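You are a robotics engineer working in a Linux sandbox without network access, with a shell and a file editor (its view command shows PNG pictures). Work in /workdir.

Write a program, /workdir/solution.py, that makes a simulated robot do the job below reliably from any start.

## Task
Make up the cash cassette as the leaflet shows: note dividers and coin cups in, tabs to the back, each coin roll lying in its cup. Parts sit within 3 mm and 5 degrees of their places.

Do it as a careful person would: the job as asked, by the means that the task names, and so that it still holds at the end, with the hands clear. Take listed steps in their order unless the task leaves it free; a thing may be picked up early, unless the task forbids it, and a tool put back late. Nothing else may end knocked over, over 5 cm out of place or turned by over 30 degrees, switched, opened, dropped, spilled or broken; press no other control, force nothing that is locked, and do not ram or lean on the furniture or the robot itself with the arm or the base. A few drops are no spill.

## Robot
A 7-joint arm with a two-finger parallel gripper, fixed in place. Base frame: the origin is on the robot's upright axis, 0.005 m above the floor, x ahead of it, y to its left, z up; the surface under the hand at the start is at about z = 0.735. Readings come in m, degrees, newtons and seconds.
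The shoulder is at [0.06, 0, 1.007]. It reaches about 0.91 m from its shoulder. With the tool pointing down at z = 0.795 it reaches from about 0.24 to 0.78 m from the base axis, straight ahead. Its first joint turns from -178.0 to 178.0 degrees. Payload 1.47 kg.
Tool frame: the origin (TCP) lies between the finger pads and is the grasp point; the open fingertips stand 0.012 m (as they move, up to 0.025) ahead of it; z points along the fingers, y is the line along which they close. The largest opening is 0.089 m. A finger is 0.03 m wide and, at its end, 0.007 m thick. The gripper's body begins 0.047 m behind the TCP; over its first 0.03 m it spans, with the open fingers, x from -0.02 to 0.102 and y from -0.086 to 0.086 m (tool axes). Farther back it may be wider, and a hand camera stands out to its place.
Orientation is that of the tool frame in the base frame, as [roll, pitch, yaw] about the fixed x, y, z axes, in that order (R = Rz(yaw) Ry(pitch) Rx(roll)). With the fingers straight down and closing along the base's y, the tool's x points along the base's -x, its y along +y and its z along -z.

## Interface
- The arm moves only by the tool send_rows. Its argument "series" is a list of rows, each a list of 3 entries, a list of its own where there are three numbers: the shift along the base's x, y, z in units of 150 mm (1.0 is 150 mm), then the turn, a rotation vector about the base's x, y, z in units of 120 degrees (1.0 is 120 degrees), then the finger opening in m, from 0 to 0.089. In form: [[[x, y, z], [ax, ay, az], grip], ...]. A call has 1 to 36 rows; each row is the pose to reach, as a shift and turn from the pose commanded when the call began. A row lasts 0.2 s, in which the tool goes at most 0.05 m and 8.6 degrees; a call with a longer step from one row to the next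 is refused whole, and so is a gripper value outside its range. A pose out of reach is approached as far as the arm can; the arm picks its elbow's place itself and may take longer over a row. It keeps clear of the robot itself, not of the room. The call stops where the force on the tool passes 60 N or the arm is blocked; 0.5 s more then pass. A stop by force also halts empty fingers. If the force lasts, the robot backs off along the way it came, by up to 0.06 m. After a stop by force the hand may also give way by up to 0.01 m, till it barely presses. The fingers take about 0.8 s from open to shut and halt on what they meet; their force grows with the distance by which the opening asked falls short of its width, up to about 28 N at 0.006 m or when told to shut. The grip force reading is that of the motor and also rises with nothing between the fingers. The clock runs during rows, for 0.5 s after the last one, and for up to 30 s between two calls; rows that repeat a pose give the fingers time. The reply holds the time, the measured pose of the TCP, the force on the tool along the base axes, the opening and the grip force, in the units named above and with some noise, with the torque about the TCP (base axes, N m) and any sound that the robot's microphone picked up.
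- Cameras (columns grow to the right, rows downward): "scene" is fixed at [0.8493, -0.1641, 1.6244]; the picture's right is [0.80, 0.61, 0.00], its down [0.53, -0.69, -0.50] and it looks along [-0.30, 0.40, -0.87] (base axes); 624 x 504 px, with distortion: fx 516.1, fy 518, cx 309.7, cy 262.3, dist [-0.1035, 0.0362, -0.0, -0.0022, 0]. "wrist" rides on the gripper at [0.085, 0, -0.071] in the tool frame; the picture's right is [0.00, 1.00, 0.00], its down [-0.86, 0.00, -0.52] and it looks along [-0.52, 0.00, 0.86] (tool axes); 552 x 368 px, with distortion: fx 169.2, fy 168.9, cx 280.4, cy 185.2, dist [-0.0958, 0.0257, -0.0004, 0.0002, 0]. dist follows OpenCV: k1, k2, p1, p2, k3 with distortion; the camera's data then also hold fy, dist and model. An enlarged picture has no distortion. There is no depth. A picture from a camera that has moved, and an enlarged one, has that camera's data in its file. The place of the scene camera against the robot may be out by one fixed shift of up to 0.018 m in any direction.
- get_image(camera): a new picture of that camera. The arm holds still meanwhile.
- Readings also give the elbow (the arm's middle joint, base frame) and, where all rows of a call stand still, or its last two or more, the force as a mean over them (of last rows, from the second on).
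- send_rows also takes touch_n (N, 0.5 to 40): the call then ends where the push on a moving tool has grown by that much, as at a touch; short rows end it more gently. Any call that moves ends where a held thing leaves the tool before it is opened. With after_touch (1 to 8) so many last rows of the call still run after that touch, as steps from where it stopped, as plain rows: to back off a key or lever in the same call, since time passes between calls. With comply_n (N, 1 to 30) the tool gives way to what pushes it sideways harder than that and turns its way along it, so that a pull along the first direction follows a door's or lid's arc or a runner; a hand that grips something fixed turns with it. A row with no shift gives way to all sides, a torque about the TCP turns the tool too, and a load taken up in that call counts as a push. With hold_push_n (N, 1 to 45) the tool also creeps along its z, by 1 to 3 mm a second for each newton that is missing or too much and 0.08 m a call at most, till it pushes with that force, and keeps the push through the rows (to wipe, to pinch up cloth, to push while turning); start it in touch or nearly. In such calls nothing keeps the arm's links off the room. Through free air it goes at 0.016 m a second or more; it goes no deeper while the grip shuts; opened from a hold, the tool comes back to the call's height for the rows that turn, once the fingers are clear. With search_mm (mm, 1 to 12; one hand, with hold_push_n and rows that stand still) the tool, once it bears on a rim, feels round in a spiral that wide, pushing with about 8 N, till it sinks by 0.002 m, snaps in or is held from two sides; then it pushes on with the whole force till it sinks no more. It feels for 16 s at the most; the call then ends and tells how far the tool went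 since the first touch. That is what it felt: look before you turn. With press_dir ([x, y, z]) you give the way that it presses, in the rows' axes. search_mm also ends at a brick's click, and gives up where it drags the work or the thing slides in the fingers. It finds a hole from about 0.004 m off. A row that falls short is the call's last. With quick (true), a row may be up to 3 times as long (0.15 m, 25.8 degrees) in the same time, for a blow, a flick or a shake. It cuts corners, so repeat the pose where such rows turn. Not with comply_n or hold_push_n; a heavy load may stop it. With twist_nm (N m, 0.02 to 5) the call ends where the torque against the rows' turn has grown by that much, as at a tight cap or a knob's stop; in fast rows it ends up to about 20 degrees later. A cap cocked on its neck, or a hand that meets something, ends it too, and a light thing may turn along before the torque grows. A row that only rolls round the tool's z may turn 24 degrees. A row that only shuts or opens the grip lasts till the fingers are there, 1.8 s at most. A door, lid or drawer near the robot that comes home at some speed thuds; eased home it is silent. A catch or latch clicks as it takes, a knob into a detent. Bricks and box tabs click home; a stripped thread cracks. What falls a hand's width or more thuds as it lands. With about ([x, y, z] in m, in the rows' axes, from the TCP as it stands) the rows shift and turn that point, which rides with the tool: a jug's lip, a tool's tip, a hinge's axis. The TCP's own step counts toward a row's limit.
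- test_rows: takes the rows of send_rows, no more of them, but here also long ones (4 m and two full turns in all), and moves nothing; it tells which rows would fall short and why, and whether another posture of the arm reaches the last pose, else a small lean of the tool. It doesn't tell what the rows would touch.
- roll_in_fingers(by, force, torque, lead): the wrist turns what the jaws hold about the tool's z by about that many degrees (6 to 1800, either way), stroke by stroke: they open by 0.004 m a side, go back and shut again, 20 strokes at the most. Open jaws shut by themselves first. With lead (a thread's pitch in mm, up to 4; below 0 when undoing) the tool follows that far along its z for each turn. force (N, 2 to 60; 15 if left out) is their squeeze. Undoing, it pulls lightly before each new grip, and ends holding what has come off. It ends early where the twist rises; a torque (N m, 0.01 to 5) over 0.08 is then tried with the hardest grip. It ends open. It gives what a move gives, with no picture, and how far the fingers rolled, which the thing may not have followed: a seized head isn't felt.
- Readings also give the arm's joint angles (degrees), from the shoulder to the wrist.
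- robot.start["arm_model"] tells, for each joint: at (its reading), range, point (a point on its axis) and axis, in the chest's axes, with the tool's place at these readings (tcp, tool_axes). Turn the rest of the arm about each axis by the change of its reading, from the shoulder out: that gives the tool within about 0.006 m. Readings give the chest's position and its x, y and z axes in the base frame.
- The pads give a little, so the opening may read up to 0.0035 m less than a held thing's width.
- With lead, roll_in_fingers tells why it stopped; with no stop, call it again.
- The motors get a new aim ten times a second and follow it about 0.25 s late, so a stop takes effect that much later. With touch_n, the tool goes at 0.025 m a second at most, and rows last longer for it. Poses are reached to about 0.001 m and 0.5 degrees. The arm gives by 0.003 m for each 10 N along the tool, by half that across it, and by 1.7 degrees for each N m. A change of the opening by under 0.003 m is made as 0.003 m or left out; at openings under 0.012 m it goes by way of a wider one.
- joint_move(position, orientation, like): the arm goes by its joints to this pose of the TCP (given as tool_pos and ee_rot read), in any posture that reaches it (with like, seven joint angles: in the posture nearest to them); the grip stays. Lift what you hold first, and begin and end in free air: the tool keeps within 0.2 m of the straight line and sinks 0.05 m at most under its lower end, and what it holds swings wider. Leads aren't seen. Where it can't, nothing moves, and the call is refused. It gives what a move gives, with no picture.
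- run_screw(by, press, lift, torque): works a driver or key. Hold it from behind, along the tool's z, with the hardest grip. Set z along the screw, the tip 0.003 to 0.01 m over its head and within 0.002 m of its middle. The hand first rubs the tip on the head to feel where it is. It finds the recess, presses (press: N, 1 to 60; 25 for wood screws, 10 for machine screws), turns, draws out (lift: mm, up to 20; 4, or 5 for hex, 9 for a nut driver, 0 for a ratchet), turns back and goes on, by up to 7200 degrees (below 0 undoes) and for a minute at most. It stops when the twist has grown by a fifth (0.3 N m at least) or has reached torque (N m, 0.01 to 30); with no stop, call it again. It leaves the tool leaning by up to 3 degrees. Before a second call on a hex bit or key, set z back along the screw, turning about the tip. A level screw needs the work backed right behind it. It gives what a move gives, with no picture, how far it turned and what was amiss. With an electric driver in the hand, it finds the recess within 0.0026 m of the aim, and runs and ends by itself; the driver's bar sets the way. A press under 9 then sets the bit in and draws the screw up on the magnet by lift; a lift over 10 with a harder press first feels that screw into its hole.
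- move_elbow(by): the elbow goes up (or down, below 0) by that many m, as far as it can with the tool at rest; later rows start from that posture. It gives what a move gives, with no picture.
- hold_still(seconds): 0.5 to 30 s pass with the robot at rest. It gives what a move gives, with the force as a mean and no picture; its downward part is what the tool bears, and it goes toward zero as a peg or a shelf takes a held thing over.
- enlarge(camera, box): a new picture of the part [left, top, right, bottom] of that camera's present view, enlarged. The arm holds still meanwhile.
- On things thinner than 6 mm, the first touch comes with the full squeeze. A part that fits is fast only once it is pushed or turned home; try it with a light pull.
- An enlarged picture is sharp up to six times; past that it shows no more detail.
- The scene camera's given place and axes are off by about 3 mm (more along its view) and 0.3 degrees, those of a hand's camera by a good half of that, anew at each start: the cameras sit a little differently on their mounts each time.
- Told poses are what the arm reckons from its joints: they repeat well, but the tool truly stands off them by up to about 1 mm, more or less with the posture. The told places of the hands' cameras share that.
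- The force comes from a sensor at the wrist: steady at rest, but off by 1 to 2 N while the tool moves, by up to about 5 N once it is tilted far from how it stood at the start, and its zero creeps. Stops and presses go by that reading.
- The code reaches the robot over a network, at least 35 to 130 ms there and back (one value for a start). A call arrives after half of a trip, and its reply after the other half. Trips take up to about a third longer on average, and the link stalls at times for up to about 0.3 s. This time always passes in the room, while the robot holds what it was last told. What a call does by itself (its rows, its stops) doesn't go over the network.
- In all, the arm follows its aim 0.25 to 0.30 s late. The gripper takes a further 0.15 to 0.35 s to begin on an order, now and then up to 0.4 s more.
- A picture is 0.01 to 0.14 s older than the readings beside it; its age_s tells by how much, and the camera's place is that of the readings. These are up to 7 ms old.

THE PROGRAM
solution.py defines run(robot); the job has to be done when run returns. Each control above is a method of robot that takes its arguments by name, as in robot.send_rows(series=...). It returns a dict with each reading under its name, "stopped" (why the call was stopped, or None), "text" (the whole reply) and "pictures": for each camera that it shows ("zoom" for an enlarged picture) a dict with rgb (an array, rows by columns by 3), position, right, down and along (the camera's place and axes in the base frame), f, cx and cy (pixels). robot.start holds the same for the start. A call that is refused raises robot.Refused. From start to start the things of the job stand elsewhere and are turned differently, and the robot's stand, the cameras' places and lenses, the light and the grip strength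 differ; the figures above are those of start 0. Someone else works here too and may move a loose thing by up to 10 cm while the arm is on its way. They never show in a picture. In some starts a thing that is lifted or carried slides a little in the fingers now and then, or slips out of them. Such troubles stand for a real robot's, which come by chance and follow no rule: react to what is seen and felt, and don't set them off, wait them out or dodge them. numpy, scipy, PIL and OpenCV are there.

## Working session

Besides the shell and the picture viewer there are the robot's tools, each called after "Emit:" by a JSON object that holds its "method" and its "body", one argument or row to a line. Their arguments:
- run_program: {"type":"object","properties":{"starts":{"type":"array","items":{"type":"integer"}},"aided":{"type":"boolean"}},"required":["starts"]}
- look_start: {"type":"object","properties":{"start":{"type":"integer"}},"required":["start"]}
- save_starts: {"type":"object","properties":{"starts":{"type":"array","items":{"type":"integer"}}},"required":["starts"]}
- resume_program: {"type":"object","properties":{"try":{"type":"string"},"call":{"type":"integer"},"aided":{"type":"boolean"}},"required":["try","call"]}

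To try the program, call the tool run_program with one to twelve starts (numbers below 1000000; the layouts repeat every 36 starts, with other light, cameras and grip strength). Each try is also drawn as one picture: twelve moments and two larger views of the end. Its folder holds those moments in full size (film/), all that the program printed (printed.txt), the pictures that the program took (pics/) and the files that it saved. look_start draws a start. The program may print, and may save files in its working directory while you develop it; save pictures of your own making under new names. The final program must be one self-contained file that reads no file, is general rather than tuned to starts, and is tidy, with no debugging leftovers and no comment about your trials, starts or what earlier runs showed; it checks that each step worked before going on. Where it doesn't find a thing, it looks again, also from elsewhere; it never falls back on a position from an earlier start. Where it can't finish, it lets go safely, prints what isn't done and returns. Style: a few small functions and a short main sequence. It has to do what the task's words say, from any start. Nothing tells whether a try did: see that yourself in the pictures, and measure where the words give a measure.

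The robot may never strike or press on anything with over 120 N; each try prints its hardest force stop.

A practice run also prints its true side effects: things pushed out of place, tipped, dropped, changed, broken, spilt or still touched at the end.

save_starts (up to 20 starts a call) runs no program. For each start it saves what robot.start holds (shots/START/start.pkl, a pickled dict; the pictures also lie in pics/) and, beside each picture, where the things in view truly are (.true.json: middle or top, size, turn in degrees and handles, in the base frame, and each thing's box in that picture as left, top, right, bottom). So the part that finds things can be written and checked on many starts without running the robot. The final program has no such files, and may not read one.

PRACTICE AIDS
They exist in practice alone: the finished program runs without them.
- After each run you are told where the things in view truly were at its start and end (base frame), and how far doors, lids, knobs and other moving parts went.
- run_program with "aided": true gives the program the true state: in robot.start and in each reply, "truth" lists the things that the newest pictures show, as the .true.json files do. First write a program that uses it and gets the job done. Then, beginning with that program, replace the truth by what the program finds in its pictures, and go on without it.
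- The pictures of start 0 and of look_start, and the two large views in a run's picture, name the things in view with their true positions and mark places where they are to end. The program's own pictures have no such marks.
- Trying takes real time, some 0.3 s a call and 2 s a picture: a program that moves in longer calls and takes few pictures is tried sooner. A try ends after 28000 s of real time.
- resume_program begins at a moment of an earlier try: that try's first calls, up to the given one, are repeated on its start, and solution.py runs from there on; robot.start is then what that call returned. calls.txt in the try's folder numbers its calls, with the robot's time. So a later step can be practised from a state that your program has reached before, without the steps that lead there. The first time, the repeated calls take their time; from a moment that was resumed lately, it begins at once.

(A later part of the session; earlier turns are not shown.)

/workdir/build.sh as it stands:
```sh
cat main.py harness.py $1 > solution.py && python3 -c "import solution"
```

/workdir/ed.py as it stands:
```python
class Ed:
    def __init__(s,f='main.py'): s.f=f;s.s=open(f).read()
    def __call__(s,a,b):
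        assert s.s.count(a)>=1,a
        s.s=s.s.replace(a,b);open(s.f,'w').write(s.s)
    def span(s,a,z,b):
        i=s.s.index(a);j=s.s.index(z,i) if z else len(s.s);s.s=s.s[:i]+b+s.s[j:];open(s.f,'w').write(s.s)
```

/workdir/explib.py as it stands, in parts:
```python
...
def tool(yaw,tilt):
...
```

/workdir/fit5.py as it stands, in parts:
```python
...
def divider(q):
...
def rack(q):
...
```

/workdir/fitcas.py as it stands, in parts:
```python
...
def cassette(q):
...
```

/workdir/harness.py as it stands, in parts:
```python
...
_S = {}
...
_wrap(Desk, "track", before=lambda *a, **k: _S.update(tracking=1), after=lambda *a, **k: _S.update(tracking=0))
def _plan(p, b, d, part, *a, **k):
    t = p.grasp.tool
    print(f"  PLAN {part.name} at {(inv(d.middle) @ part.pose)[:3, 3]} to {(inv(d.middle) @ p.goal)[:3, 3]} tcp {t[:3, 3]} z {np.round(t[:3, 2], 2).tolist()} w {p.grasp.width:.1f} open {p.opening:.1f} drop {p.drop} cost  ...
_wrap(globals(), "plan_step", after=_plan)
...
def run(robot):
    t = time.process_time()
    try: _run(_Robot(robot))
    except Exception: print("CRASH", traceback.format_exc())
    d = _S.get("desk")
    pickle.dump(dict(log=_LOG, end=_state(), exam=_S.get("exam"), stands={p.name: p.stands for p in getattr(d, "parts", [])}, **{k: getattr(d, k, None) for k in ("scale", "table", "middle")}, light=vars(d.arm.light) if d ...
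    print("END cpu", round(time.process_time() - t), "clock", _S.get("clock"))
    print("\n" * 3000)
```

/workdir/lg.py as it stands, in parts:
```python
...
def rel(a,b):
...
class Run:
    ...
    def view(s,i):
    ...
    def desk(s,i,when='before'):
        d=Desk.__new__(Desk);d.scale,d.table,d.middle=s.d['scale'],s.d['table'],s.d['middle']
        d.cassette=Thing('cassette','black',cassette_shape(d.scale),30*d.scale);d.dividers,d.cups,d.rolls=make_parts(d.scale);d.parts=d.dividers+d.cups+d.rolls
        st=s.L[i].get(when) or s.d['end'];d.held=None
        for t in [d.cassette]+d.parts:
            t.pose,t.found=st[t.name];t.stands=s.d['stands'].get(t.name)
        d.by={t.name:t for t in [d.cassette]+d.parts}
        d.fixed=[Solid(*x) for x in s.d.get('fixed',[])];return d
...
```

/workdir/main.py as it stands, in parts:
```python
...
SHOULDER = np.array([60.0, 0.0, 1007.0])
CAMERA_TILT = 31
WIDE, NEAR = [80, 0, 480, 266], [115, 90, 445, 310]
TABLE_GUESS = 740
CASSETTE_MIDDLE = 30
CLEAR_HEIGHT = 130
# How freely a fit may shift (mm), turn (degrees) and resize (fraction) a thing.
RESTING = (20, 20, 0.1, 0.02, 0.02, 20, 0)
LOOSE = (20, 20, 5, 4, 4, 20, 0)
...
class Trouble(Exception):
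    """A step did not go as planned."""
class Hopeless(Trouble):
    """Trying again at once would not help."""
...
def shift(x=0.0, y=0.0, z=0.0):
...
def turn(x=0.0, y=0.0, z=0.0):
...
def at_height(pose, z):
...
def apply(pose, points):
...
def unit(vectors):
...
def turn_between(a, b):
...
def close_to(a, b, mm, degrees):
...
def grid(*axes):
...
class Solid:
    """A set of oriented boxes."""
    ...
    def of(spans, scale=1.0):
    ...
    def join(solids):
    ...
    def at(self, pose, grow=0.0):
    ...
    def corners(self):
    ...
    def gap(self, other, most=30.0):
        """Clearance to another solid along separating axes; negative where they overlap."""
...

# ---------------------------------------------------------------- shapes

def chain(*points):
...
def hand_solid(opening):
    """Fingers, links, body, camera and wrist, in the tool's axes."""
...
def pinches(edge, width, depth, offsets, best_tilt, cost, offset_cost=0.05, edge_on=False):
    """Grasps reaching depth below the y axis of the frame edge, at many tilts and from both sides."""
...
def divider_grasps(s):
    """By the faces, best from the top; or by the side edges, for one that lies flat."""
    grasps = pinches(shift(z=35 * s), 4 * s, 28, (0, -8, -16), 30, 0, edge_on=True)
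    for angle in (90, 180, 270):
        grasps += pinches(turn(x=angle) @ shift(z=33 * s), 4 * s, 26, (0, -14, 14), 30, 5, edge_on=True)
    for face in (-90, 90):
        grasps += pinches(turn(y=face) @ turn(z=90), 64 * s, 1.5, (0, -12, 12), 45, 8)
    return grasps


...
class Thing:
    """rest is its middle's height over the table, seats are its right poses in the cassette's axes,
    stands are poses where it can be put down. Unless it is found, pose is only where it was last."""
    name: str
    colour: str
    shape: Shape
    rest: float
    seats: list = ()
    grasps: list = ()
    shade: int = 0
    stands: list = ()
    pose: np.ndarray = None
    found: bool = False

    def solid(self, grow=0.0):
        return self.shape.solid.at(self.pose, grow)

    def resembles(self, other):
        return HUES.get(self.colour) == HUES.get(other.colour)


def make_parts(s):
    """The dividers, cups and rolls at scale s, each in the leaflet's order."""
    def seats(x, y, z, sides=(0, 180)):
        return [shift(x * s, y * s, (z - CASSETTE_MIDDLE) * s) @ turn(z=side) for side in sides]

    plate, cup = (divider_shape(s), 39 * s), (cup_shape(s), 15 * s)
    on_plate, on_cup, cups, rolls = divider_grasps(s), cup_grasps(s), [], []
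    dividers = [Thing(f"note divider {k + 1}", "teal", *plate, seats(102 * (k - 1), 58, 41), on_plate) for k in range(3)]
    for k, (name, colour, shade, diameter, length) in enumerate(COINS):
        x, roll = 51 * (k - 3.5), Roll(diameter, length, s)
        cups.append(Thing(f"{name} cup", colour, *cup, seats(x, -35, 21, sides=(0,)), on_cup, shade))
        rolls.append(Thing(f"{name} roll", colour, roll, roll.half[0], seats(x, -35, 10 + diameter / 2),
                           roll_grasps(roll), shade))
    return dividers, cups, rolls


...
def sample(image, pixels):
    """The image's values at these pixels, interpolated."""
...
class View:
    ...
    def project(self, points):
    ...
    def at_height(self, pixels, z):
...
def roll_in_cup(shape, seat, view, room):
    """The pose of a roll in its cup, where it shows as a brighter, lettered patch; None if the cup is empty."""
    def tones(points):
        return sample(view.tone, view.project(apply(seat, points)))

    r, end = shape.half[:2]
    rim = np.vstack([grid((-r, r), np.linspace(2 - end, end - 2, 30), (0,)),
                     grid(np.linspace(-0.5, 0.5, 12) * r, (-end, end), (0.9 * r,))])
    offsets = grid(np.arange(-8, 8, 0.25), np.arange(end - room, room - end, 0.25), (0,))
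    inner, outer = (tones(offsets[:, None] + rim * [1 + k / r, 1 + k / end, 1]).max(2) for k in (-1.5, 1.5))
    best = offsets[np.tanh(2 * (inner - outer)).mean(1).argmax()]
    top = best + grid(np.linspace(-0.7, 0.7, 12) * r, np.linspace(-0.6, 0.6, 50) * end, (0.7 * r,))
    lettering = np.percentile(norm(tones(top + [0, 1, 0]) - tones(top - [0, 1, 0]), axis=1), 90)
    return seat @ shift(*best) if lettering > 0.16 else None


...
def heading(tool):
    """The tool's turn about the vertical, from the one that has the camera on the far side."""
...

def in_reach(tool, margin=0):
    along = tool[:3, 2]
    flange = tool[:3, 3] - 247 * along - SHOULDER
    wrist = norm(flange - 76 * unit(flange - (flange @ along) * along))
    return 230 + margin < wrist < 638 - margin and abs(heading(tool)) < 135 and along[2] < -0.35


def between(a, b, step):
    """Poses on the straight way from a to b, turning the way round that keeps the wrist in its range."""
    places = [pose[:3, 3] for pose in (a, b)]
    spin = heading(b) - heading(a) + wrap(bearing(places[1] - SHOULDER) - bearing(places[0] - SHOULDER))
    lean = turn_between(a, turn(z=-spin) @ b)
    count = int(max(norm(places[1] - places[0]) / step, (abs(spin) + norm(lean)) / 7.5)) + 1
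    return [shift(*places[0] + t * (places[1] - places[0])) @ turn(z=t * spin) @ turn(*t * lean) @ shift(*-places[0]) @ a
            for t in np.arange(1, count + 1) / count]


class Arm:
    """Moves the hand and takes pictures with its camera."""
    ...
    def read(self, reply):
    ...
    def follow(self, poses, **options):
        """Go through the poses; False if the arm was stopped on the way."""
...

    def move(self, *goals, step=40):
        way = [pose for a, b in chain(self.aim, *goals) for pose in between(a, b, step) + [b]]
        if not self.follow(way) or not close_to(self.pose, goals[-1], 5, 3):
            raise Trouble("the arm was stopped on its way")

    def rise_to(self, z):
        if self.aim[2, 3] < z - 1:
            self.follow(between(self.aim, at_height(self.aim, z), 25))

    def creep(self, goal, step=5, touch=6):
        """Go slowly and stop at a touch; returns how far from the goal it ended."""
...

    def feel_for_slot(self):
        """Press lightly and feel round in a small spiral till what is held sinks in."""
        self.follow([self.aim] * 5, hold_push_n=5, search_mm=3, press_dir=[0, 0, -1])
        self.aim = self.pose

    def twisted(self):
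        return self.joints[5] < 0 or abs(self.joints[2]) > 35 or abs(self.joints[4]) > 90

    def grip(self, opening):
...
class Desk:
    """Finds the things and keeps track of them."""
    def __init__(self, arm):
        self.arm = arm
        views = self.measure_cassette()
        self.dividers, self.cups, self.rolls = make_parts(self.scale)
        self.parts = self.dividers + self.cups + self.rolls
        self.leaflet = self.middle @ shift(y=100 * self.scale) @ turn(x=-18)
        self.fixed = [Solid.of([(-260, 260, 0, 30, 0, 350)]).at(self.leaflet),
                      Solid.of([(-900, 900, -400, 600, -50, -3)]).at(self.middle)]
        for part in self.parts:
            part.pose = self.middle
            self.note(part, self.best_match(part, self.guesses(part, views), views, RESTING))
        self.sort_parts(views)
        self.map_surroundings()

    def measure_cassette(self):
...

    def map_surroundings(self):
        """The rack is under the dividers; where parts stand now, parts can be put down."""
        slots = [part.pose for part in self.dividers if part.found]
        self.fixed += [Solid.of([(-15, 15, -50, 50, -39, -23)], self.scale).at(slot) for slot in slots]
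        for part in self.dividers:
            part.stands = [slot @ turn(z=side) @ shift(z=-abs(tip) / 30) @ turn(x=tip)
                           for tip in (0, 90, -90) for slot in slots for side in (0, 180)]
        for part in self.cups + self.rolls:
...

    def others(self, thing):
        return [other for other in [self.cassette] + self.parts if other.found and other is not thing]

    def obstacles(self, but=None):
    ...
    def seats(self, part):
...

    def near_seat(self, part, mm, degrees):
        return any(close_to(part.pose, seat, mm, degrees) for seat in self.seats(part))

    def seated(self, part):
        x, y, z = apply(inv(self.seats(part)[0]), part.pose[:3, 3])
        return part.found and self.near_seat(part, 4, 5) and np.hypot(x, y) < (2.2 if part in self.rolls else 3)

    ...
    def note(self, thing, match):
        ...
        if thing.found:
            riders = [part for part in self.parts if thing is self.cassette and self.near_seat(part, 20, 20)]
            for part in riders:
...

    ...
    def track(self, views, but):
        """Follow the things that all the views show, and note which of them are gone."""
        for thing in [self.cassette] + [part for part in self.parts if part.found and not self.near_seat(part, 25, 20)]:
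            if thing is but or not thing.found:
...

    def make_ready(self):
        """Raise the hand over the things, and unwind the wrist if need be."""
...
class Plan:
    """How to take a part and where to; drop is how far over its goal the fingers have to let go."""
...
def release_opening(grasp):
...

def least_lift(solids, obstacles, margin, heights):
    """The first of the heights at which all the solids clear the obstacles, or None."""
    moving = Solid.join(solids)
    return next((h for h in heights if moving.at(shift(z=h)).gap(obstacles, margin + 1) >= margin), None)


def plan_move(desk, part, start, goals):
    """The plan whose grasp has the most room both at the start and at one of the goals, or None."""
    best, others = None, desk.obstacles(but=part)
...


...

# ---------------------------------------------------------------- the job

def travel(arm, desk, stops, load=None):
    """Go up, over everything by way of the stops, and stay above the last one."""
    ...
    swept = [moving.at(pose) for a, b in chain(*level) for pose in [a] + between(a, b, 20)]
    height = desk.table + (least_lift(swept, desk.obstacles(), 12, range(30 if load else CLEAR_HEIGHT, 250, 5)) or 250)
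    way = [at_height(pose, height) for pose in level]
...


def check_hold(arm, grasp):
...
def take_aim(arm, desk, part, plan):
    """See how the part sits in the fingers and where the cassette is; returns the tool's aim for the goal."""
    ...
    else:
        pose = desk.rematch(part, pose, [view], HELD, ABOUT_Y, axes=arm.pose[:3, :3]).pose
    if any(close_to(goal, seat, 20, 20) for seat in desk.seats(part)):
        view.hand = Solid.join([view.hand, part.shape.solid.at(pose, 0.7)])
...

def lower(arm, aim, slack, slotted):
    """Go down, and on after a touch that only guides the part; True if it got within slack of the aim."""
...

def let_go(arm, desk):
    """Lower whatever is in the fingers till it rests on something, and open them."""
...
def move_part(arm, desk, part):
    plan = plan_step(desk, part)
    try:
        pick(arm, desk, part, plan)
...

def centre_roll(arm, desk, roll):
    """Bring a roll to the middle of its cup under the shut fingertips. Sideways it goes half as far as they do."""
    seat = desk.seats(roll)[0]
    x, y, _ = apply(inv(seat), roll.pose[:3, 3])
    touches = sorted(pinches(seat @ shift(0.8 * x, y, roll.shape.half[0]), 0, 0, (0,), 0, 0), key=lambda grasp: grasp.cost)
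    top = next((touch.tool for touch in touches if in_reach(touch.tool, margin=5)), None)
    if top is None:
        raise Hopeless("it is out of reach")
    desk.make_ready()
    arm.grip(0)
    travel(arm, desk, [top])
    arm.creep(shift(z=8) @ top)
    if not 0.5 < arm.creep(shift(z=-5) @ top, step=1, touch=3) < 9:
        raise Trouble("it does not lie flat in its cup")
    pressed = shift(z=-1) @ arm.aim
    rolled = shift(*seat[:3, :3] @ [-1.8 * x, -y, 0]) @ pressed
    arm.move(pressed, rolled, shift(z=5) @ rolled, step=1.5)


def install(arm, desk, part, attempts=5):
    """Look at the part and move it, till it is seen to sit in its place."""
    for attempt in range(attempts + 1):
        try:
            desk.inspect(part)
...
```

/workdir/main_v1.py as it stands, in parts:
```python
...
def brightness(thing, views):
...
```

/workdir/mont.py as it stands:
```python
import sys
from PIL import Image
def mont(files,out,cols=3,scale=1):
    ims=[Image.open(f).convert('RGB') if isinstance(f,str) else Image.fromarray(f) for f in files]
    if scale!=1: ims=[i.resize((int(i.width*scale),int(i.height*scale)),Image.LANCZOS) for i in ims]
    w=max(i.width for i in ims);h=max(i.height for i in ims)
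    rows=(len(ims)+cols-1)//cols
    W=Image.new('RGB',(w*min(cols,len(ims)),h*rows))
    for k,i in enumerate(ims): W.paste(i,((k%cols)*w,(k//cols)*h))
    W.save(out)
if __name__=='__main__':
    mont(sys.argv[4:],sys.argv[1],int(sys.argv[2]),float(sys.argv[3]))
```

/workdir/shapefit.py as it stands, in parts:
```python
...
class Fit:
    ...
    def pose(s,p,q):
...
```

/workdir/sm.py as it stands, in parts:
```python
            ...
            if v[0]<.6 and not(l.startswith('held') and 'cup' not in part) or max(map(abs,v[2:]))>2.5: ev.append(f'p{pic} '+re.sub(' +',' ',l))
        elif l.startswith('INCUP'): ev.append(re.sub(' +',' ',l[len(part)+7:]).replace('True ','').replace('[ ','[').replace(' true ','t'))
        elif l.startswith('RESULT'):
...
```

```bash
cd /workdir && grep -E "EXP|CRASH|Error" runs/017_start58/printed.txt | sed 's/  */ /g;s/EXP //;s/, / /g' | cut -c1-130
```

```text
20 ce gap 12.5 amp 0: 4.5,0.2 -> 0,0 got [-1.6 -0.2] | z -0.5 F 3.8 [1.2 -1.5 3.1] d [-4.1 -0.1 0.1]
20 ce gap 12.5 amp 0: -1.5,-0.1 -> -3,3 got [-4. 1.7] | z -1.3 F 6.0 [-1.0 -3.2 4.8] d [-1.3 3.1 -0.2]
20 ce gap 12.5 amp 0: -4.0,1.9 -> 0,0 got [-2. 0.4] | z -0.7 F 4.7 [0.0 0.5 4.3] d [ 2.4 -1.2 -0.6]
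20 ce gap 12.5 amp 0: -2.2,0.2 -> 3,0 got [5.2 0.3] | z -0.7 F 5.4 [-1.5 1.3 4.9] d [ 3.8 0.4 -0.5]
20 ce gap 12.5 amp 0: 5.5,0.4 -> 0,0 got [1.4 0.1] | z -1.9 F 6.3 [0.9 -1.6 6.8] d [-4.9 0. 0.7]
50 ce gap 12.5 amp 0: -0.0,0.2 -> 0,0 got [-0. -0.1] | z -1.0 F 5.8 [1.2 -0.8 4.4] d [-0.2 0. -0. ]
50 ce gap 12.5 amp 0: -0.2,0.2 -> -3,3 got [-1.7 1.8] | z -1.1 F 6.1 [-0.6 -3.8 5.6] d [-1.5 2.7 -0.1]
50 ce gap 12.5 amp 0: -1.8,1.7 -> 0,0 got [-1.2 0.5] | z -0.8 F 6.4 [0.7 1.7 3.8] d [ 0.5 -1.3 0.1]
50 ce gap 12.5 amp 0: -1.2,0.7 -> 3,0 got [-0.2 0.5] | z -0.9 F 5.9 [-1.6 2.5 5.0] d [1.5 0.1 0.1]
50 ce gap 12.5 amp 0: -0.3,0.4 -> 0,0 got [-0.5 0.4] | z -1.1 F 5.9 [1.3 0.8 4.1] d [ 0.1 -0.7 -0. ]
2 eur gap 12.5 amp 0: -2.8,-0.3 -> 0,0 got [-0.5 -0.3] | z -0.4 F 6.0 [-0.9 1.0 5.1] d [0.5 0.1 0.1]
2 eur gap 12.5 amp 0: -0.7,-0.3 -> -3,3 got [-3.6 3.1] | z -1.0 F 6.5 [-1.4 -3.0 7.3] d [-2.1 3.1 0.1]
2 eur gap 12.5 amp 0: -3.5,2.9 -> 0,0 got [-0.5 -0.8] | z -0.5 F 6.1 [0.9 2.3 3.6] d [ 2.3 -2.3 -0.1]
2 eur gap 12.5 amp 0: -0.5,-0.6 -> 3,0 got [0.6 0.7] | z -1.2 F 6.3 [-1.6 2.0 4.7] d [1.8 0.2 0. ]
2 eur gap 12.5 amp 0: 0.5,0.4 -> 0,0 got [-1.5 -1.4] | z -1.1 F 6.5 [1.4 -0.5 5.9] d [-0.6 -0. -0.1]
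5 cen gap 12.5 amp 0: -1.5,0.4 -> 0,0 got [-0.5 -0.1] | z -0.2 F 4.9 [0.7 0.4 4.0] d [ 1.2 -0.6 -0.5]
5 cen gap 12.5 amp 0: -0.5,-0.1 -> -3,3 got [-4. 3.5] | z -1.2 F 5.8 [-1.4 -3.0 7.0] d [-1.3 3. -0.2]
5 cen gap 12.5 amp 0: -4.0,3.4 -> 0,0 got [-1.1 -1. ] | z -1.3 F 6.2 [0.7 2.9 5.1] d [ 1.8 -1.9 0.3]
5 cen gap 12.5 amp 0: -1.0,-0.8 -> 3,0 got [ 1.2 -0.1] | z -0.8 F 5.4 [-1.8 1.2 5.3] d [ 2.1 1.2 -0.2]
5 cen gap 12.5 amp 0: 1.0,-0.1 -> 0,0 got [-0.3 -0.6] | z -1.1 F 5.7 [0.4 -0.6 4.8] d [-0.2 0.2 -0. ]
5 cen gap 0 amp 4: -0.2,-0.3 -> 0,0 got [-0.3 0.4] | z 1.1 F 6.5 [-3.2 -1.2 7.2] d [0.4 0.1 0. ]
5 cen gap 0 amp 4: -0.2,0.2 -> -3,3 got [-1.4 2.5] | z 1.0 F 6.5 [0.5 -0.4 5.4] d [-1.7 2.2 -0. ]
5 cen gap 0 amp 4: -1.2,2.4 -> 0,0 got [0.5 1.7] | z 1.0 F 6.3 [-3.5 -1.8 6.9] d [ 1.1 -1.7 0. ]
5 cen gap 0 amp 4: 0.2,1.7 -> 3,0 got [1.8 0.2] | z 1.1 F 6.9 [2.1 2.3 5.0] d [ 2.6 -0.1 0.2]
5 cen gap 0 amp 4: 2.0,0.7 -> 0,0 got [1.3 1. ] | z 1.1 F 6.0 [2.3 1.5 4.3] d [-0.9 0.4 -0.1]
10 ce gap 0 amp 4: -1.2,-0.7 -> 0,0 got [-1.4 1.8] | z 1.1 F 6.5 [-3.7 -1.1 7.1] d [ 0.9 0.3 -0.2]
10 ce gap 0 amp 4: -1.0,1.8 -> -3,3 got [-2.2 1.8] | z 1.2 F 6.7 [0.0 -0.6 5.6] d [-1.1 0.9 -0.3]
10 ce gap 0 amp 4: -2.3,2.1 -> 0,0 got [-0.3 0.4] | z 1.2 F 7.3 [2.6 2.2 5.2] d [ 2. -0.9 0.2]
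10 ce gap 0 amp 4: -0.5,0.1 -> 3,0 got [3.5 0.8] | z 1.1 F 5.1 [-2.7 -1.3 6.7] d [ 3.8 -0.3 -0.1]
10 ce gap 0 amp 4: 3.5,0.8 -> 0,0 got [0.1 1.3] | z 1.0 F 6.4 [-0.3 -0.7 6.3] d [-3. 1.1 -0.1]
2 cen gap 0 amp 4: -0.3,0.4 -> 0,0 got [0.2 2.7] | z 0.8 F 6.2 [-2.7 -0.8 6.6] d [ 0.5 0.2 -0.3]
2 cen gap 0 amp 4: 0.2,2.7 -> -3,3 got [-1.8 3.5] | z 1.0 F 6.9 [-2.1 -1.1 7.0] d [-2.4 0.5 0.1]
2 cen gap 0 amp 4: -1.7,3.7 -> 0,0 got [0.5 0.1] | z 1.1 F 7.1 [1.7 1.8 5.2] d [ 1.6 -2.4 0.2]
2 cen gap 0 amp 4: 0.5,0.2 -> 3,0 got [2.8 0.3] | z 0.9 F 6.2 [2.0 1.8 5.1] d [2.4 1. 0.2]
2 cen gap 0 amp 4: 2.7,0.2 -> 0,0 got [-0.2 -1.5] | z 1.2 F 5.9 [2.3 1.1 5.0] d [-2.2 0.7 -0. ]
1 cen gap 0 amp 4: 0.2,0.2 -> 0,0 got [1.6 1.5] | z 1.1 F 6.4 [-2.9 -1.4 7.1] d [-0.3 0.1 -0. ]
1 cen gap 0 amp 4: 1.8,1.4 -> -3,3 got [-2.2 3.5] | z 1.1 F 7.0 [-2.3 -1.7 7.2] d [-4. 2.2 -0.1]
1 cen gap 0 amp 4: -2.2,3.4 -> 0,0 got [-0.1 -0.5] | z 0.9 F 6.7 [2.1 1.8 5.3] d [ 1.7 -2.6 0.1]
1 cen gap 0 amp 4: -0.2,0.2 -> 3,0 got [3.3 0.1] | z 1.1 F 5.6 [-2.8 -1.2 6.9] d [ 3.8 -1.1 0. ]
1 cen gap 0 amp 4: 3.2,-0.3 -> 0,0 got [0.6 0.8] | z 1.1 F 5.8 [-2.5 -1.2 6.7] d [-2. 1.3 -0.2]
```

```bash
cd /workdir && cat > t16.py <<'E'
from lg import *
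W = {'2 euro':'two euro','1 euro':'one euro','50 cent':'fifty cent','20 cent':'twenty cent','10 cent':'ten cent','5 cent':'five cent','2 cent':'two cent','1 cent':'one cent'}
import re
def cases(pat):
    for r in sorted(glob.glob(pat)):
        R=Run(r[5:]);pic=None
        for l in open(r+'/printed.txt'):
            if ' PIC ' in l: pic=int(l.split()[2])
            if l.startswith('INCUP'):
                name=' '.join(l.split()[1:4]);d=R.desk(pic,'after');p=d.by[name]
                T={t['name']:np.array(t['centre'])*1000 for t in R.L[pic]['truth'] or []};n=W[name[:-5]]
                true=(T[n+' coin roll']-T[n+' coin cup'])@d.cassette.pose[:3,:2] if n+' coin roll' in T and n+' coin cup' in T else None
                yield r[5:],R,pic,d,p,true
def top(v,seat,z=0,k=3):
    g=grid(np.arange(-30,30,1/k),np.arange(-60,60,1/k),(z,)).reshape(60*k,120*k,3)
    return np.clip(sample(v.rgb,v.project(apply(seat,g)))*1.5,0,255).astype(np.uint8).transpose(1,0,2)[::-1].copy()
if __name__=='__main__':
    ims=[]
    for r,R,pic,d,p,true in cases(sys.argv[1]):
        if p.name[:6] in sys.argv[2:]:
            v=R.view(pic);seat=d.seats(p)[0];q=roll_in_cup(p.shape,seat,v,51*d.scale)
            im=top(v,seat,k=2)
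            if q is not None:
                x,y=rel(seat,q)[:2];a,b=p.shape.half[:2]
                for sx in(-1,1):
                    for sy in(-1,1): cv2.circle(im,(int((30+x+sx*a)*2),int((60-y-sy*b)*2)),1,(255,0,255),-1)
                print(r,pic,p.name,np.array([x,y]),true)
            ims.append(im)
    mont(ims,'v/a.png',8)
E
OMP_NUM_THREADS=1 python3 t16.py 'runs/013_*' '2 cent' '1 cent'
```

```text
013_start55 110 2 cent roll [-1.   0.9] [-2.2  0.5]
013_start55 115 1 cent roll [-0.2  0.9] None
013_start57 117 2 cent roll [-0.  -0.6] [ 0. -0.]
013_start57 122 1 cent roll [ 6.8 -0.6] None
013_start57 123 1 cent roll [-2.  -0.6] None
013_start58 140 2 cent roll [-6.5  0.4] [-5.8  0.6]
013_start58 141 2 cent roll [-0.2  0.2] [-1.4 -0.2]
013_start58 146 1 cent roll [-0.   0.2] None
013_start59 122 2 cent roll [-2.3  0.6] [-2.2 -0.3]
013_start59 123 2 cent roll [-1.2  0.3] [-5.   0.2]
013_start59 128 1 cent roll [-3.2  0.1] None
013_start59 129 1 cent roll [-2.8  0.6] None
013_start59 130 1 cent roll [0.8 0.1] None
013_start60 115 2 cent roll [-0.5  0.8] [-0.6  0.8]
013_start60 120 1 cent roll [-3.5  1.3] None
013_start60 121 1 cent roll [0.5 0.5] None
013_start61 138 2 cent roll [-4.3 -0.5] [-5.8  0.2]
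013_start61 139 2 cent roll [0.2 0. ] [ 0.5 -0.9]
013_start61 144 1 cent roll [2.5 0.3] None
013_start61 145 1 cent roll [-0.  -0.2] None
```

View /workdir/v/a.png

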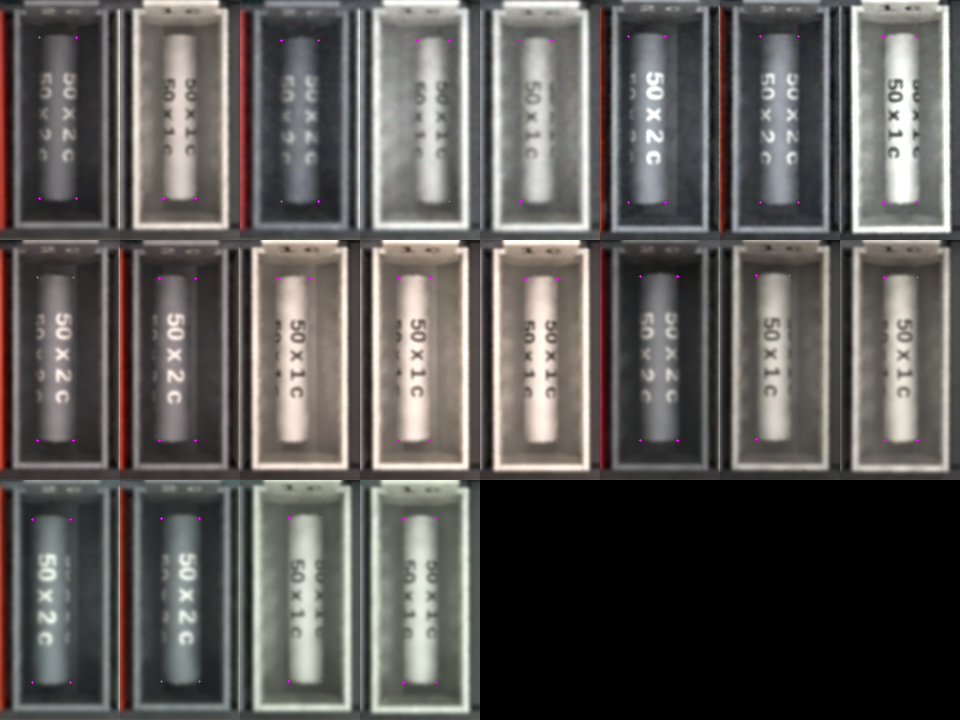

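```bash
cd /workdir && cat > t17.py <<'E'
from t16 import *
def est(shape,seat,view,room,pairs,ys):
    def tones(points): return sample(view.tone, view.project(apply(seat, points)))
    r, end = shape.half[:2]
    rim = np.vstack([grid((-r, r), ys*end, (0,)), grid(np.linspace(-0.5, 0.5, 12) * r, (-end, end), (0.9 * r,))])
    offsets = grid(np.arange(-8, 8, 0.25), np.arange(max(-8,end - room), min(8,room - end), 0.5), (0,))
    T=lambda k:tones(offsets[:, None] + rim * [1 + k / r, 1 + np.sign(k)*1.5 / end, 1]).max(2)
    return offsets[sum(np.tanh(2 * (T(a) - T(b))).mean(1) for a,b in pairs).argmax()][:2]
A=np.linspace(-.95,.95,30);B=np.r_[np.linspace(-.95,-.65,12),np.linspace(.65,.95,12)]
V={'cur':([(-1.5,1.5)],A),'ends':([(-1.5,1.5)],B),'e31':([(-3,1)],B),'a31':([(-3,1)],A),'e4':([(-4,1)],B),'e30':([(-3,0.3)],B),'mix':([(-1.5,1.5),(-4,.5)],B)}
E={k:[] for k in V};N=[]
for r,R,pic,d,p,true in cases('runs/01[3-7]_*'):
    if true is None or abs(true).max()>9: continue
    v=R.view(pic);seat=d.seats(p)[0];N.append(p.name[:-5])
    for k in V: E[k].append(est(p.shape,seat,v,51*d.scale,*V[k])-true)
N=np.array(N)
for k in V:
    e=np.array(E[k]);o=np.argsort(-abs(e[:,0]))[:4]
    print(k,len(e),e.mean(0).round(2).tolist(),e.std(0).round(2).tolist(),[(str(N[i]),float(e[i,0].round(1))) for i in o],abs(e[:,1]).max().round(1))
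E
OMP_NUM_THREADS=1 python3 t17.py
```

```text
cur 157 [0.33, -0.13] [0.72, 0.55] [('2 cent', 3.7), ('20 cent', 2.1), ('20 cent', 1.8), ('20 cent', 1.8)] 1.5
ends 157 [0.34, -0.09] [0.7, 0.58] [('2 cent', 4.1), ('2 cent', 3.5), ('20 cent', 1.9), ('2 euro', 1.6)] 1.6
e31 157 [0.43, -0.1] [0.66, 0.58] [('2 euro', 2.4), ('2 euro', 2.2), ('2 euro', 2.0), ('10 cent', 1.8)] 1.4
a31 157 [0.57, -0.12] [0.97, 0.56] [('1 euro', 2.9), ('1 euro', 2.9), ('1 euro', 2.9), ('1 euro', 2.9)] 1.5
e4 157 [0.44, -0.08] [0.67, 0.59] [('2 euro', 2.1), ('20 cent', 2.1), ('20 cent', 2.0), ('20 cent', 1.9)] 1.4
e30 157 [0.61, -0.12] [0.8, 0.61] [('2 euro', 2.9), ('2 euro', 2.8), ('20 cent', 2.5), ('2 euro', 2.4)] 1.6
mix 157 [0.37, -0.09] [0.6, 0.59] [('20 cent', 1.9), ('2 euro', 1.9), ('5 cent', 1.6), ('20 cent', 1.6)] 1.6
```

```bash
cd /workdir && cat > /tmp/e.py <<'E'
from ed import Ed
rep=Ed('main.py')
rep.span('    r, end = shape.half[:2]\n    rim = np.vstack','    top = best + grid','''    def brightness(inset):
        return tones(offsets[:, None] + rim * [1 - inset / r, 1 - 1.5 * np.sign(inset) / end, 1]).max(2)

    r, end = shape.half[:2]
    unlettered = np.outer((-end, end), np.linspace(0.65, 0.95, 12)).ravel()
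    rim = np.vstack([grid((-r, r), unlettered, (0,)), grid(np.linspace(-0.5, 0.5, 12) * r, (-end, end), (0.9 * r,))])
    offsets = grid(np.arange(-8, 8, 0.25), np.arange(end - room, room - end, 0.25), (0,))
    rise = sum(np.tanh(2 * (brightness(inner) - brightness(outer))) for inner, outer in ((1.5, -1.5), (4, -0.5)))
    best = offsets[rise.mean(1).argmax()]
''')
# grasps of a flat divider
rep('"""By the faces, best from the top; or by the side edges, for one that lies flat."""','"""By the faces, best from the top; or by two opposite edges, for one that has fallen over."""')
rep('''        grasps += pinches(turn(y=face) @ turn(z=90), 64 * s, 1.5, (0, -12, 12), 45, 8)
''','''        for depth, cost in ((7, 8), (2.5, 11)):
            grasps += pinches(turn(y=face) @ turn(z=90), 64 * s, depth, (0, -12, 12), 30, cost)
            grasps += pinches(turn(y=face), 70 * s, depth, (0, -10, 10), 30, cost)
''')
rep('''    stands are poses where it can be put down. Unless it is found, pose is only where it was last."""''','''    stances are the ways up it can be put down, the best first. Unless it is found, pose is only where it was last."""''')
rep("    stands: list = ()\n","    stances: list = (np.eye(4),)\n")
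rep('''    dividers = [Thing(f"note divider {k + 1}", "teal", *plate, seats(102 * (k - 1), 58, 41), on_plate) for k in range(3)]
''','''    stances = [turn(), turn(x=90), turn(x=-90), turn(y=90), turn(y=-90)]
    dividers = [Thing(f"note divider {k + 1}", "teal", *plate, seats(102 * (k - 1), 58, 41), on_plate, stances=stances)
                for k in range(3)]
''')
# reach
rep.span('def in_reach(tool','def between(','''def stretch(tool):
    """About how far the wrist is from the shoulder."""
    along = tool[:3, 2]
    flange = tool[:3, 3] - 247 * along - SHOULDER
    return norm(flange - 76 * unit(flange - (flange @ along) * along))


def in_reach(tool, margin=0):
    return 230 + margin < stretch(tool) < LONGEST_STRETCH - margin and abs(heading(tool)) < 135 and tool[2, 2] < -0.35


def drawn_in(tool):
    """The pose, moved level towards the shoulder if it is too far out."""
    return shift(*unit((SHOULDER - tool[:3, 3])[:2]) * 1.1 * max(0, stretch(tool) - LONGEST_STRETCH)) @ tool


''')
rep("CAMERA_TILT = 31\n","LONGEST_STRETCH = 638\nCAMERA_TILT = 31\n")
rep.span('    def move(self, *goals','    def rise_to','''    def way(self, goals, step):
        stops = [drawn_in(pose) for a, b in chain(self.aim, *goals) for pose in between(a, b, step) + [b]]
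        return [pose for a, b in chain(self.aim, *stops) for pose in between(a, b, 48)]

    def move(self, *goals, step=40):
        if not self.follow(self.way(goals, step)) or not close_to(self.pose, self.aim, 5, 3):
            raise Trouble("the arm was stopped on its way")

''')
rep("self.follow(between(self.aim, at_height(self.aim, z), 25))","self.follow(self.way([at_height(self.aim, z)], 25))")
rep.span('    def feel_for_slot','    def twisted','')
# stands
rep.span('    def map_surroundings','    def others(','')
rep("        self.map_surroundings()\n",'''        rack = Solid.of([(-15, 15, -50, 50, -39, -23)], self.scale)
        self.fixed += [rack.at(divider.pose) for divider in self.dividers if divider.found]
        self.table_spots = [cup.pose for cup in self.cups if cup.found]
''')
rep('''    def near_seat(self''','''    def stands(self, part, stance):
        """Free poses to put a part down in: where the cups stood or, for a divider, in the cassette's empty bays."""
        bays = [self.cassette.pose @ shift(x * self.scale, -45) for x in (25.5, -76.5, 127.5) if part in self.dividers]
        loose = Solid.join([self.fixed[0]] + [other.solid() for other in self.others(part) if other in self.parts])
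        stands = []
        for spot, side in itertools.product(bays + self.table_spots, (0, 90, -90, 180)):
            pose = spot @ turn(z=side) @ stance
            pose = shift(z=self.table - part.shape.solid.at(pose).corners()[:, 2].min()) @ pose
            lift = least_lift([part.shape.solid.at(pose)], self.cassette.solid(), -0.3, np.arange(0, 21, 0.5))
            if lift is not None and part.shape.solid.at(shift(z=lift) @ pose).gap(loose) > 8:
                stands.append(shift(z=lift) @ pose)
        return stands

    def near_seat(self''')
rep.span('def least_lift(','def plan_move(','')
rep('''# ---------------------------------------------------------------- shapes
''','''def least_lift(solids, obstacles, margin, heights):
    """The first of the heights at which all the solids clear the obstacles, or None."""
    moving = Solid.join(solids)
    return next((h for h in heights if moving.at(shift(z=h)).gap(obstacles, margin + 1) >= margin), None)


# ---------------------------------------------------------------- shapes
''')
rep.span('def plan_move(','# ---------------------------------------------------------------- the job','''def plan_move(desk, part, start, goals, margin):
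    """The plan whose grasp has the most room both at the start and at one of the goals, or None."""
    best, others = None, desk.obstacles(but=part)
    everything = Solid.join([others, part.shape.solid.at(start)])
    drops = np.arange(0.5, 26 if part in desk.rolls else 7)
    for grasp in sorted(part.grasps, key=lambda grasp: grasp.cost):
        if best and grasp.cost >= best.cost:
            break
        if not in_reach(start @ grasp.tool):
            continue
        openings = np.clip(grasp.width + np.array([4, 6, 9, 12, 16]), 12.5, 89)
        room, opening = max((hand_solid(o).at(start @ grasp.tool).gap(everything, 6), o) for o in openings)
        for goal in goals:
            if room > -2 and in_reach(goal @ grasp.tool, 5 * margin - 5):
                drop = least_lift([hand_solid(release_opening(grasp)).at(goal @ grasp.tool)], others, margin, drops)
                cost = np.inf if drop is None else grasp.cost + (6 - room) ** 2 / 5 + drop / 5
                if cost < (best.cost if best else np.inf):
                    best = Plan(grasp, opening, goal, drop, cost)
    return best


def plan_step(desk, part, start, stances):
    """A move to the part's seat or else to a stand from which there is a way on, by ever better stances; or None."""
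    if plan := plan_move(desk, part, start, desk.seats(part), 1):
        return plan
    for k, stance in enumerate(stances):
        stands = desk.stands(part, stance)
        while plan := plan_move(desk, part, start, stands, 4):
            if plan_step(desk, part, plan.goal, stances[:k]):
                return plan
            stands = [stand for stand in stands if stand is not plan.goal]
    return None


''')
rep('''    height = desk.table + (least_lift(swept, desk.obstacles(), 12, range(30 if load else CLEAR_HEIGHT, 250, 5)) or 250)''','''    height = desk.table + (least_lift(swept, desk.obstacles(), 20, range(30 if load else CLEAR_HEIGHT, 250, 5)) or 250)''')
rep.span('def lower(arm','def let_go(','''def lower(arm, z, slack):
    """Go down to this height, and on after a touch that only guides the part; returns how far above it that ended."""
    for attempt in range(3):
        before, short = arm.aim[2, 3] - z, arm.creep(at_height(arm.aim, z), step=2.5)
        if short < slack or before - short < 1:
            break
    return short


def set_down(arm, desk, part, plan):
    """Aim and lower the part till it goes in. The camera sees a divider edge on, so one that stops short is tried
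    further forward and back; standing it on the middle wall tells how far down it has slid in the fingers."""
    above, slack = arm.aim[2, 3], max(3, 7 - plan.drop)
    for forward in (0.7, ON_MIDDLE_WALL, 0.7, 3.5, -2) if plan.grasp.edge_on else (0, 0):
        aim = shift(*-forward * desk.cassette.pose[:3, 1]) @ take_aim(arm, desk, part, plan)
        if not desk.cassette.found:
            break
        arm.move(at_height(aim, above))
        short = lower(arm, aim[2, 3] + plan.drop, slack)
        if short < slack:
            return True
        if forward == ON_MIDDLE_WALL:
            slack = max(slack, short - 12)
        arm.rise_to(above)
    return False


def carry(arm, desk, part, plan):
    """Take the part to the plan's goal, or back to where it was if it doesn't go in there."""
    origin, load = part.pose @ plan.grasp.tool, part.shape.solid.at(inv(plan.grasp.tool))
    stops = [plan.goal @ plan.grasp.tool]
    if part not in desk.cups and desk.near_seat(part, plan.goal, 20, 20):
        stops.insert(0, shift(*-115 * desk.cassette.pose[:3, 1]) @ stops[0])
    travel(arm, desk, stops, load)
    entry = least_lift([part.shape.solid.at(plan.goal)], desk.obstacles(), 3, range(0, 90, 2)) or 0
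    arm.creep(shift(z=max(entry, plan.drop) + 5) @ stops[-1])
    if not set_down(arm, desk, part, plan):
        travel(arm, desk, stops[:-1] + [origin], load)
        lower(arm, origin[2, 3], 7)
        arm.grip(release_opening(plan.grasp))
        raise Trouble("it does not go in")
    check_hold(arm, plan.grasp)
    arm.grip(release_opening(plan.grasp))
    part.pose, part.found = plan.goal, True


''')
rep('''    def near_seat(self, part, mm, degrees):
        return any(close_to(part.pose, seat''','''    def near_seat(self, part, pose, mm, degrees):
        return any(close_to(pose, seat''')
rep("self.near_seat(part, 4, 5)","self.near_seat(part, part.pose, 4, 5)")
rep("self.near_seat(part, 20, 20)","self.near_seat(part, part.pose, 20, 20)")
rep('''        for thing in [self.cassette] + [part for part in self.parts if part.found and not self.near_seat(part, 25, 20)]:''','''        for thing in [self.cassette] + [part for part in self.parts if not self.near_seat(part, part.pose, 25, 20)]:''')
rep("    if any(close_to(goal, seat, 20, 20) for seat in desk.seats(part)):","    if desk.near_seat(part, goal, 20, 20):")
rep('''    plan = plan_step(desk, part)
    try:''','''    plan = plan_step(desk, part, part.pose, part.stances)
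    if not plan:
        raise Hopeless("there is no room to grasp it")
    try:''')
rep.span('def centre_roll(','def install(','''def centre_roll(arm, desk, roll):
    """Slide a roll to the middle of its cup under the fingertips. They straddle a thick roll. Deep in the cup, on a
    thin one, there is room only for shut fingers, which rub it to and fro so that it slides rather than rolls."""
    seat, radius = desk.seats(roll)[0], roll.shape.half[0]
    offset = apply(inv(seat), roll.pose[:3, 3]) * [1, 1, 0]
    if radius > 11 * desk.scale:
        opening, strokes = 12.5, [offset, -2 * unit(offset)]
    else:
        rubs = zip(np.linspace(offset[0], 0, 6), itertools.cycle((-4, 4)), itertools.repeat(0))
        opening, strokes = 0, [offset, *rubs, (0, -1, 0)]
    touches = pinches(seat @ shift(*offset[:2], radius), opening, 0, (0,), 0, 0)
    touch = min(touches, key=lambda touch: (not in_reach(touch.tool, margin=5), touch.cost)).tool
    desk.make_ready()
    arm.grip(opening)
    travel(arm, desk, [touch])
    arm.creep(shift(z=8) @ touch)
    if not 0.5 < arm.creep(shift(z=-7) @ touch, step=1, touch=3) < 11:
        raise Trouble("it does not lie flat in its cup")
    way = [shift(*seat[:3, :3] @ (stroke - offset) - [0, 0, 5]) @ arm.aim for stroke in strokes]
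    arm.follow(arm.way(way + [shift(z=12) @ way[-1]], 2))


''')
rep("def install(arm, desk, part, attempts=5)","def install(arm, desk, part, attempts=8)")
rep=Ed('harness.py')
rep('''def _plan(p, b, d, part, *a, **k):
    t = p.grasp.tool
    print(f"  PLAN {part.name} at {(inv(d.middle) @ part.pose)[:3, 3]} to {(inv(d.middle) @ p.goal)[:3, 3]}''','''def _plan(p, b, d, part, start, stances):
    if stances is not part.stances or not p: return
    t = p.grasp.tool
    print(f"  PLAN {part.name} at {(inv(d.middle) @ part.pose)[:3, 3]} up {np.round(part.pose[2, :3], 2).tolist()} to {(inv(d.middle) @ p.goal)[:3, 3]} up {np.round(p.goal[2, :3]).astype(int)} tilt {np.degrees(np.arccos([-(q @ t)[2, 2] for q in (part.pose, p.goal)])).round()}''')
rep(''' stands={p.name: p.stands for p in getattr(d, "parts", [])},''','')
rep('''for k in ("scale", "table", "middle")''','''for k in ("scale", "table", "middle", "table_spots", "leaflet")''')
rep=Ed('lg.py')
rep(";t.stands=s.d['stands'].get(t.name)","")
rep("        d.by={","        d.table_spots=s.d.get('table_spots',[]);d.leaflet=d.middle@shift(y=100*d.scale)@turn(x=-18)\n        d.by={")
E
PYTHONPATH=. python3 /tmp/e.py && cat > t18.py <<'E'
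from lg import *
for r in ('013_start58','013_start61'):
    R=Run(r);d=R.desk(len(R.L)-1,'after')
    for t in d.cups+d.rolls: t.pose,t.found=next(e for e in R.L if e['before'])['before'][t.name]
    for p in d.dividers:
        if not d.seated(p):
            pose=p.pose
            for k in range(4):
                t0=time.time();pl=plan_step(d,p,pose,p.stances)
                print(r,p.name,p.found,rel(d.middle,pose)[:3],pose[2,:3].round(2).tolist(),round(time.time()-t0,1),'s',pl and (round(pl.grasp.width),pl.grasp.depth,pl.opening.round(),pl.drop,round(pl.cost,1),[np.degrees(np.arccos(-(q@pl.grasp.tool)[2,2])).round() for q in(pose,pl.goal)]))
                if not pl or d.near_seat(p,pl.goal,5,5): break
                pose=pl.goal
E
OMP_NUM_THREADS=1 python3 t18.py | sed 's/np.float64//g'
```

```text
013_start58 note divider 2 True [462.3 -80.4   5.2] [0.99, -0.03, -0.15] 1.3 s (63, 7, (79.0), (0.5), (9.2), [(29.0), (38.0)])
013_start58 note divider 2 True [ 25.3 -45.6  20.5] [1.0, -0.0, -0.0] 0.9 s (69, 7, (75.0), (0.5), (22.7), [(52.0), (38.0)])
013_start58 note divider 2 True [ 25.3 -45.6  37.5] [-0.0, 1.0, 0.0] 0.2 s (4, 28, (20.0), (0.5), (5.1), [(45.0), (45.0)])
013_start58 note divider 2 True [ 25.3 -45.6  52.9] [-0.0, 0.0, 1.0] 0.0 s (4, 28, (20.0), (0.5), (0.1), [(30.0), (30.0)])
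013_start61 note divider 3 True [160.8  55.8   8.6] [-1.0, -0.02, -0.0] 0.7 s (68, 7, (84.0), (6.5), (22.4), [(53.0), (38.0)])
013_start61 note divider 3 True [ 25.  -45.3  36.5] [0.0, 1.0, -0.0] 0.2 s (4, 28, (20.0), (0.5), (5.1), [(45.0), (45.0)])
013_start61 note divider 3 True [ 25.  -45.3  51.5] [0.0, -0.0, 1.0] 0.0 s (4, 28, (20.0), (0.5), (0.1), [(30.0), (30.0)])
```

```bash
cd /workdir && python3 - <<'E'
from ed import Ed
rep=Ed('main.py')
rep("CLEAR_HEIGHT = 130\n","CLEAR_HEIGHT = 130\nON_MIDDLE_WALL = 7\n")
E
cat > x4.py <<'E'
# dividers only, each let fall once on its way
_rng = np.random.default_rng()
_follow, _carry = Arm.follow, carry
def carry(arm, desk, part, plan):
    _S["fall"] = part.name not in _S.setdefault("fell", set()); _S["fell"].add(part.name)
    return _carry(arm, desk, part, plan)
def _f(arm, poses, **o):
    if _S.get("fall") and norm((poses[-1] - arm.aim)[:2, 3]) > 100:
        _S["fall"] = False; k = int(len(poses) * _rng.random() ** 1.5 * 0.9); print("FALL", k, len(poses))
        if k > 6: _follow(arm, poses[:k - 3]); poses = poses[k - 3:]; k = 3
        poses = poses[:k + 3]
        rows = [[((p[:3, 3] - arm.aim[:3, 3]) / 150).tolist(), (turn_between(arm.aim, p) / 120).tolist(), 0.014 * (j >= k)] for j, p in enumerate(poses)]
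        arm.read(arm.robot.send_rows(series=rows)); arm.aim = arm.pose; arm.grip(14); arm.rise_to(arm.aim[2, 3] + 30); arm.grip(0)
        return False
    return _follow(arm, poses, **o)
Arm.follow = _f
def _exp(robot):
    arm = Arm(robot); desk = Desk(arm)
    for part in desk.dividers: install(arm, desk, part)
    arm.rise_to(desk.table + 220)
    print("FINAL", [desk.seated(p) for p in desk.dividers])
_run = _exp
E
sh build.sh x4.py; python3 - <<'E'
from ed import Ed
rep=Ed('/workdir/sm.py')
rep("        elif l.startswith('INCUP')","""        elif l.startswith('PLAN') and ('divider' in l and not re.search(r'1\\.0\\] to', l) or not re.search(r'to \\[ *\\S+ +(-3\\d|5\\d|6\\d)\\.',l)): ev.append(re.sub(r'\\.(?=[ \\]])','',re.sub(' +',' ',re.sub(r'tcp.* w ','w',re.sub(r'to \\[.*?\\] up','>',l[l.index(' at '):])))).replace('[ ','[').replace(', ',' '))
        elif l.startswith('INCUP')""")
E
```

```text
(no output)
```

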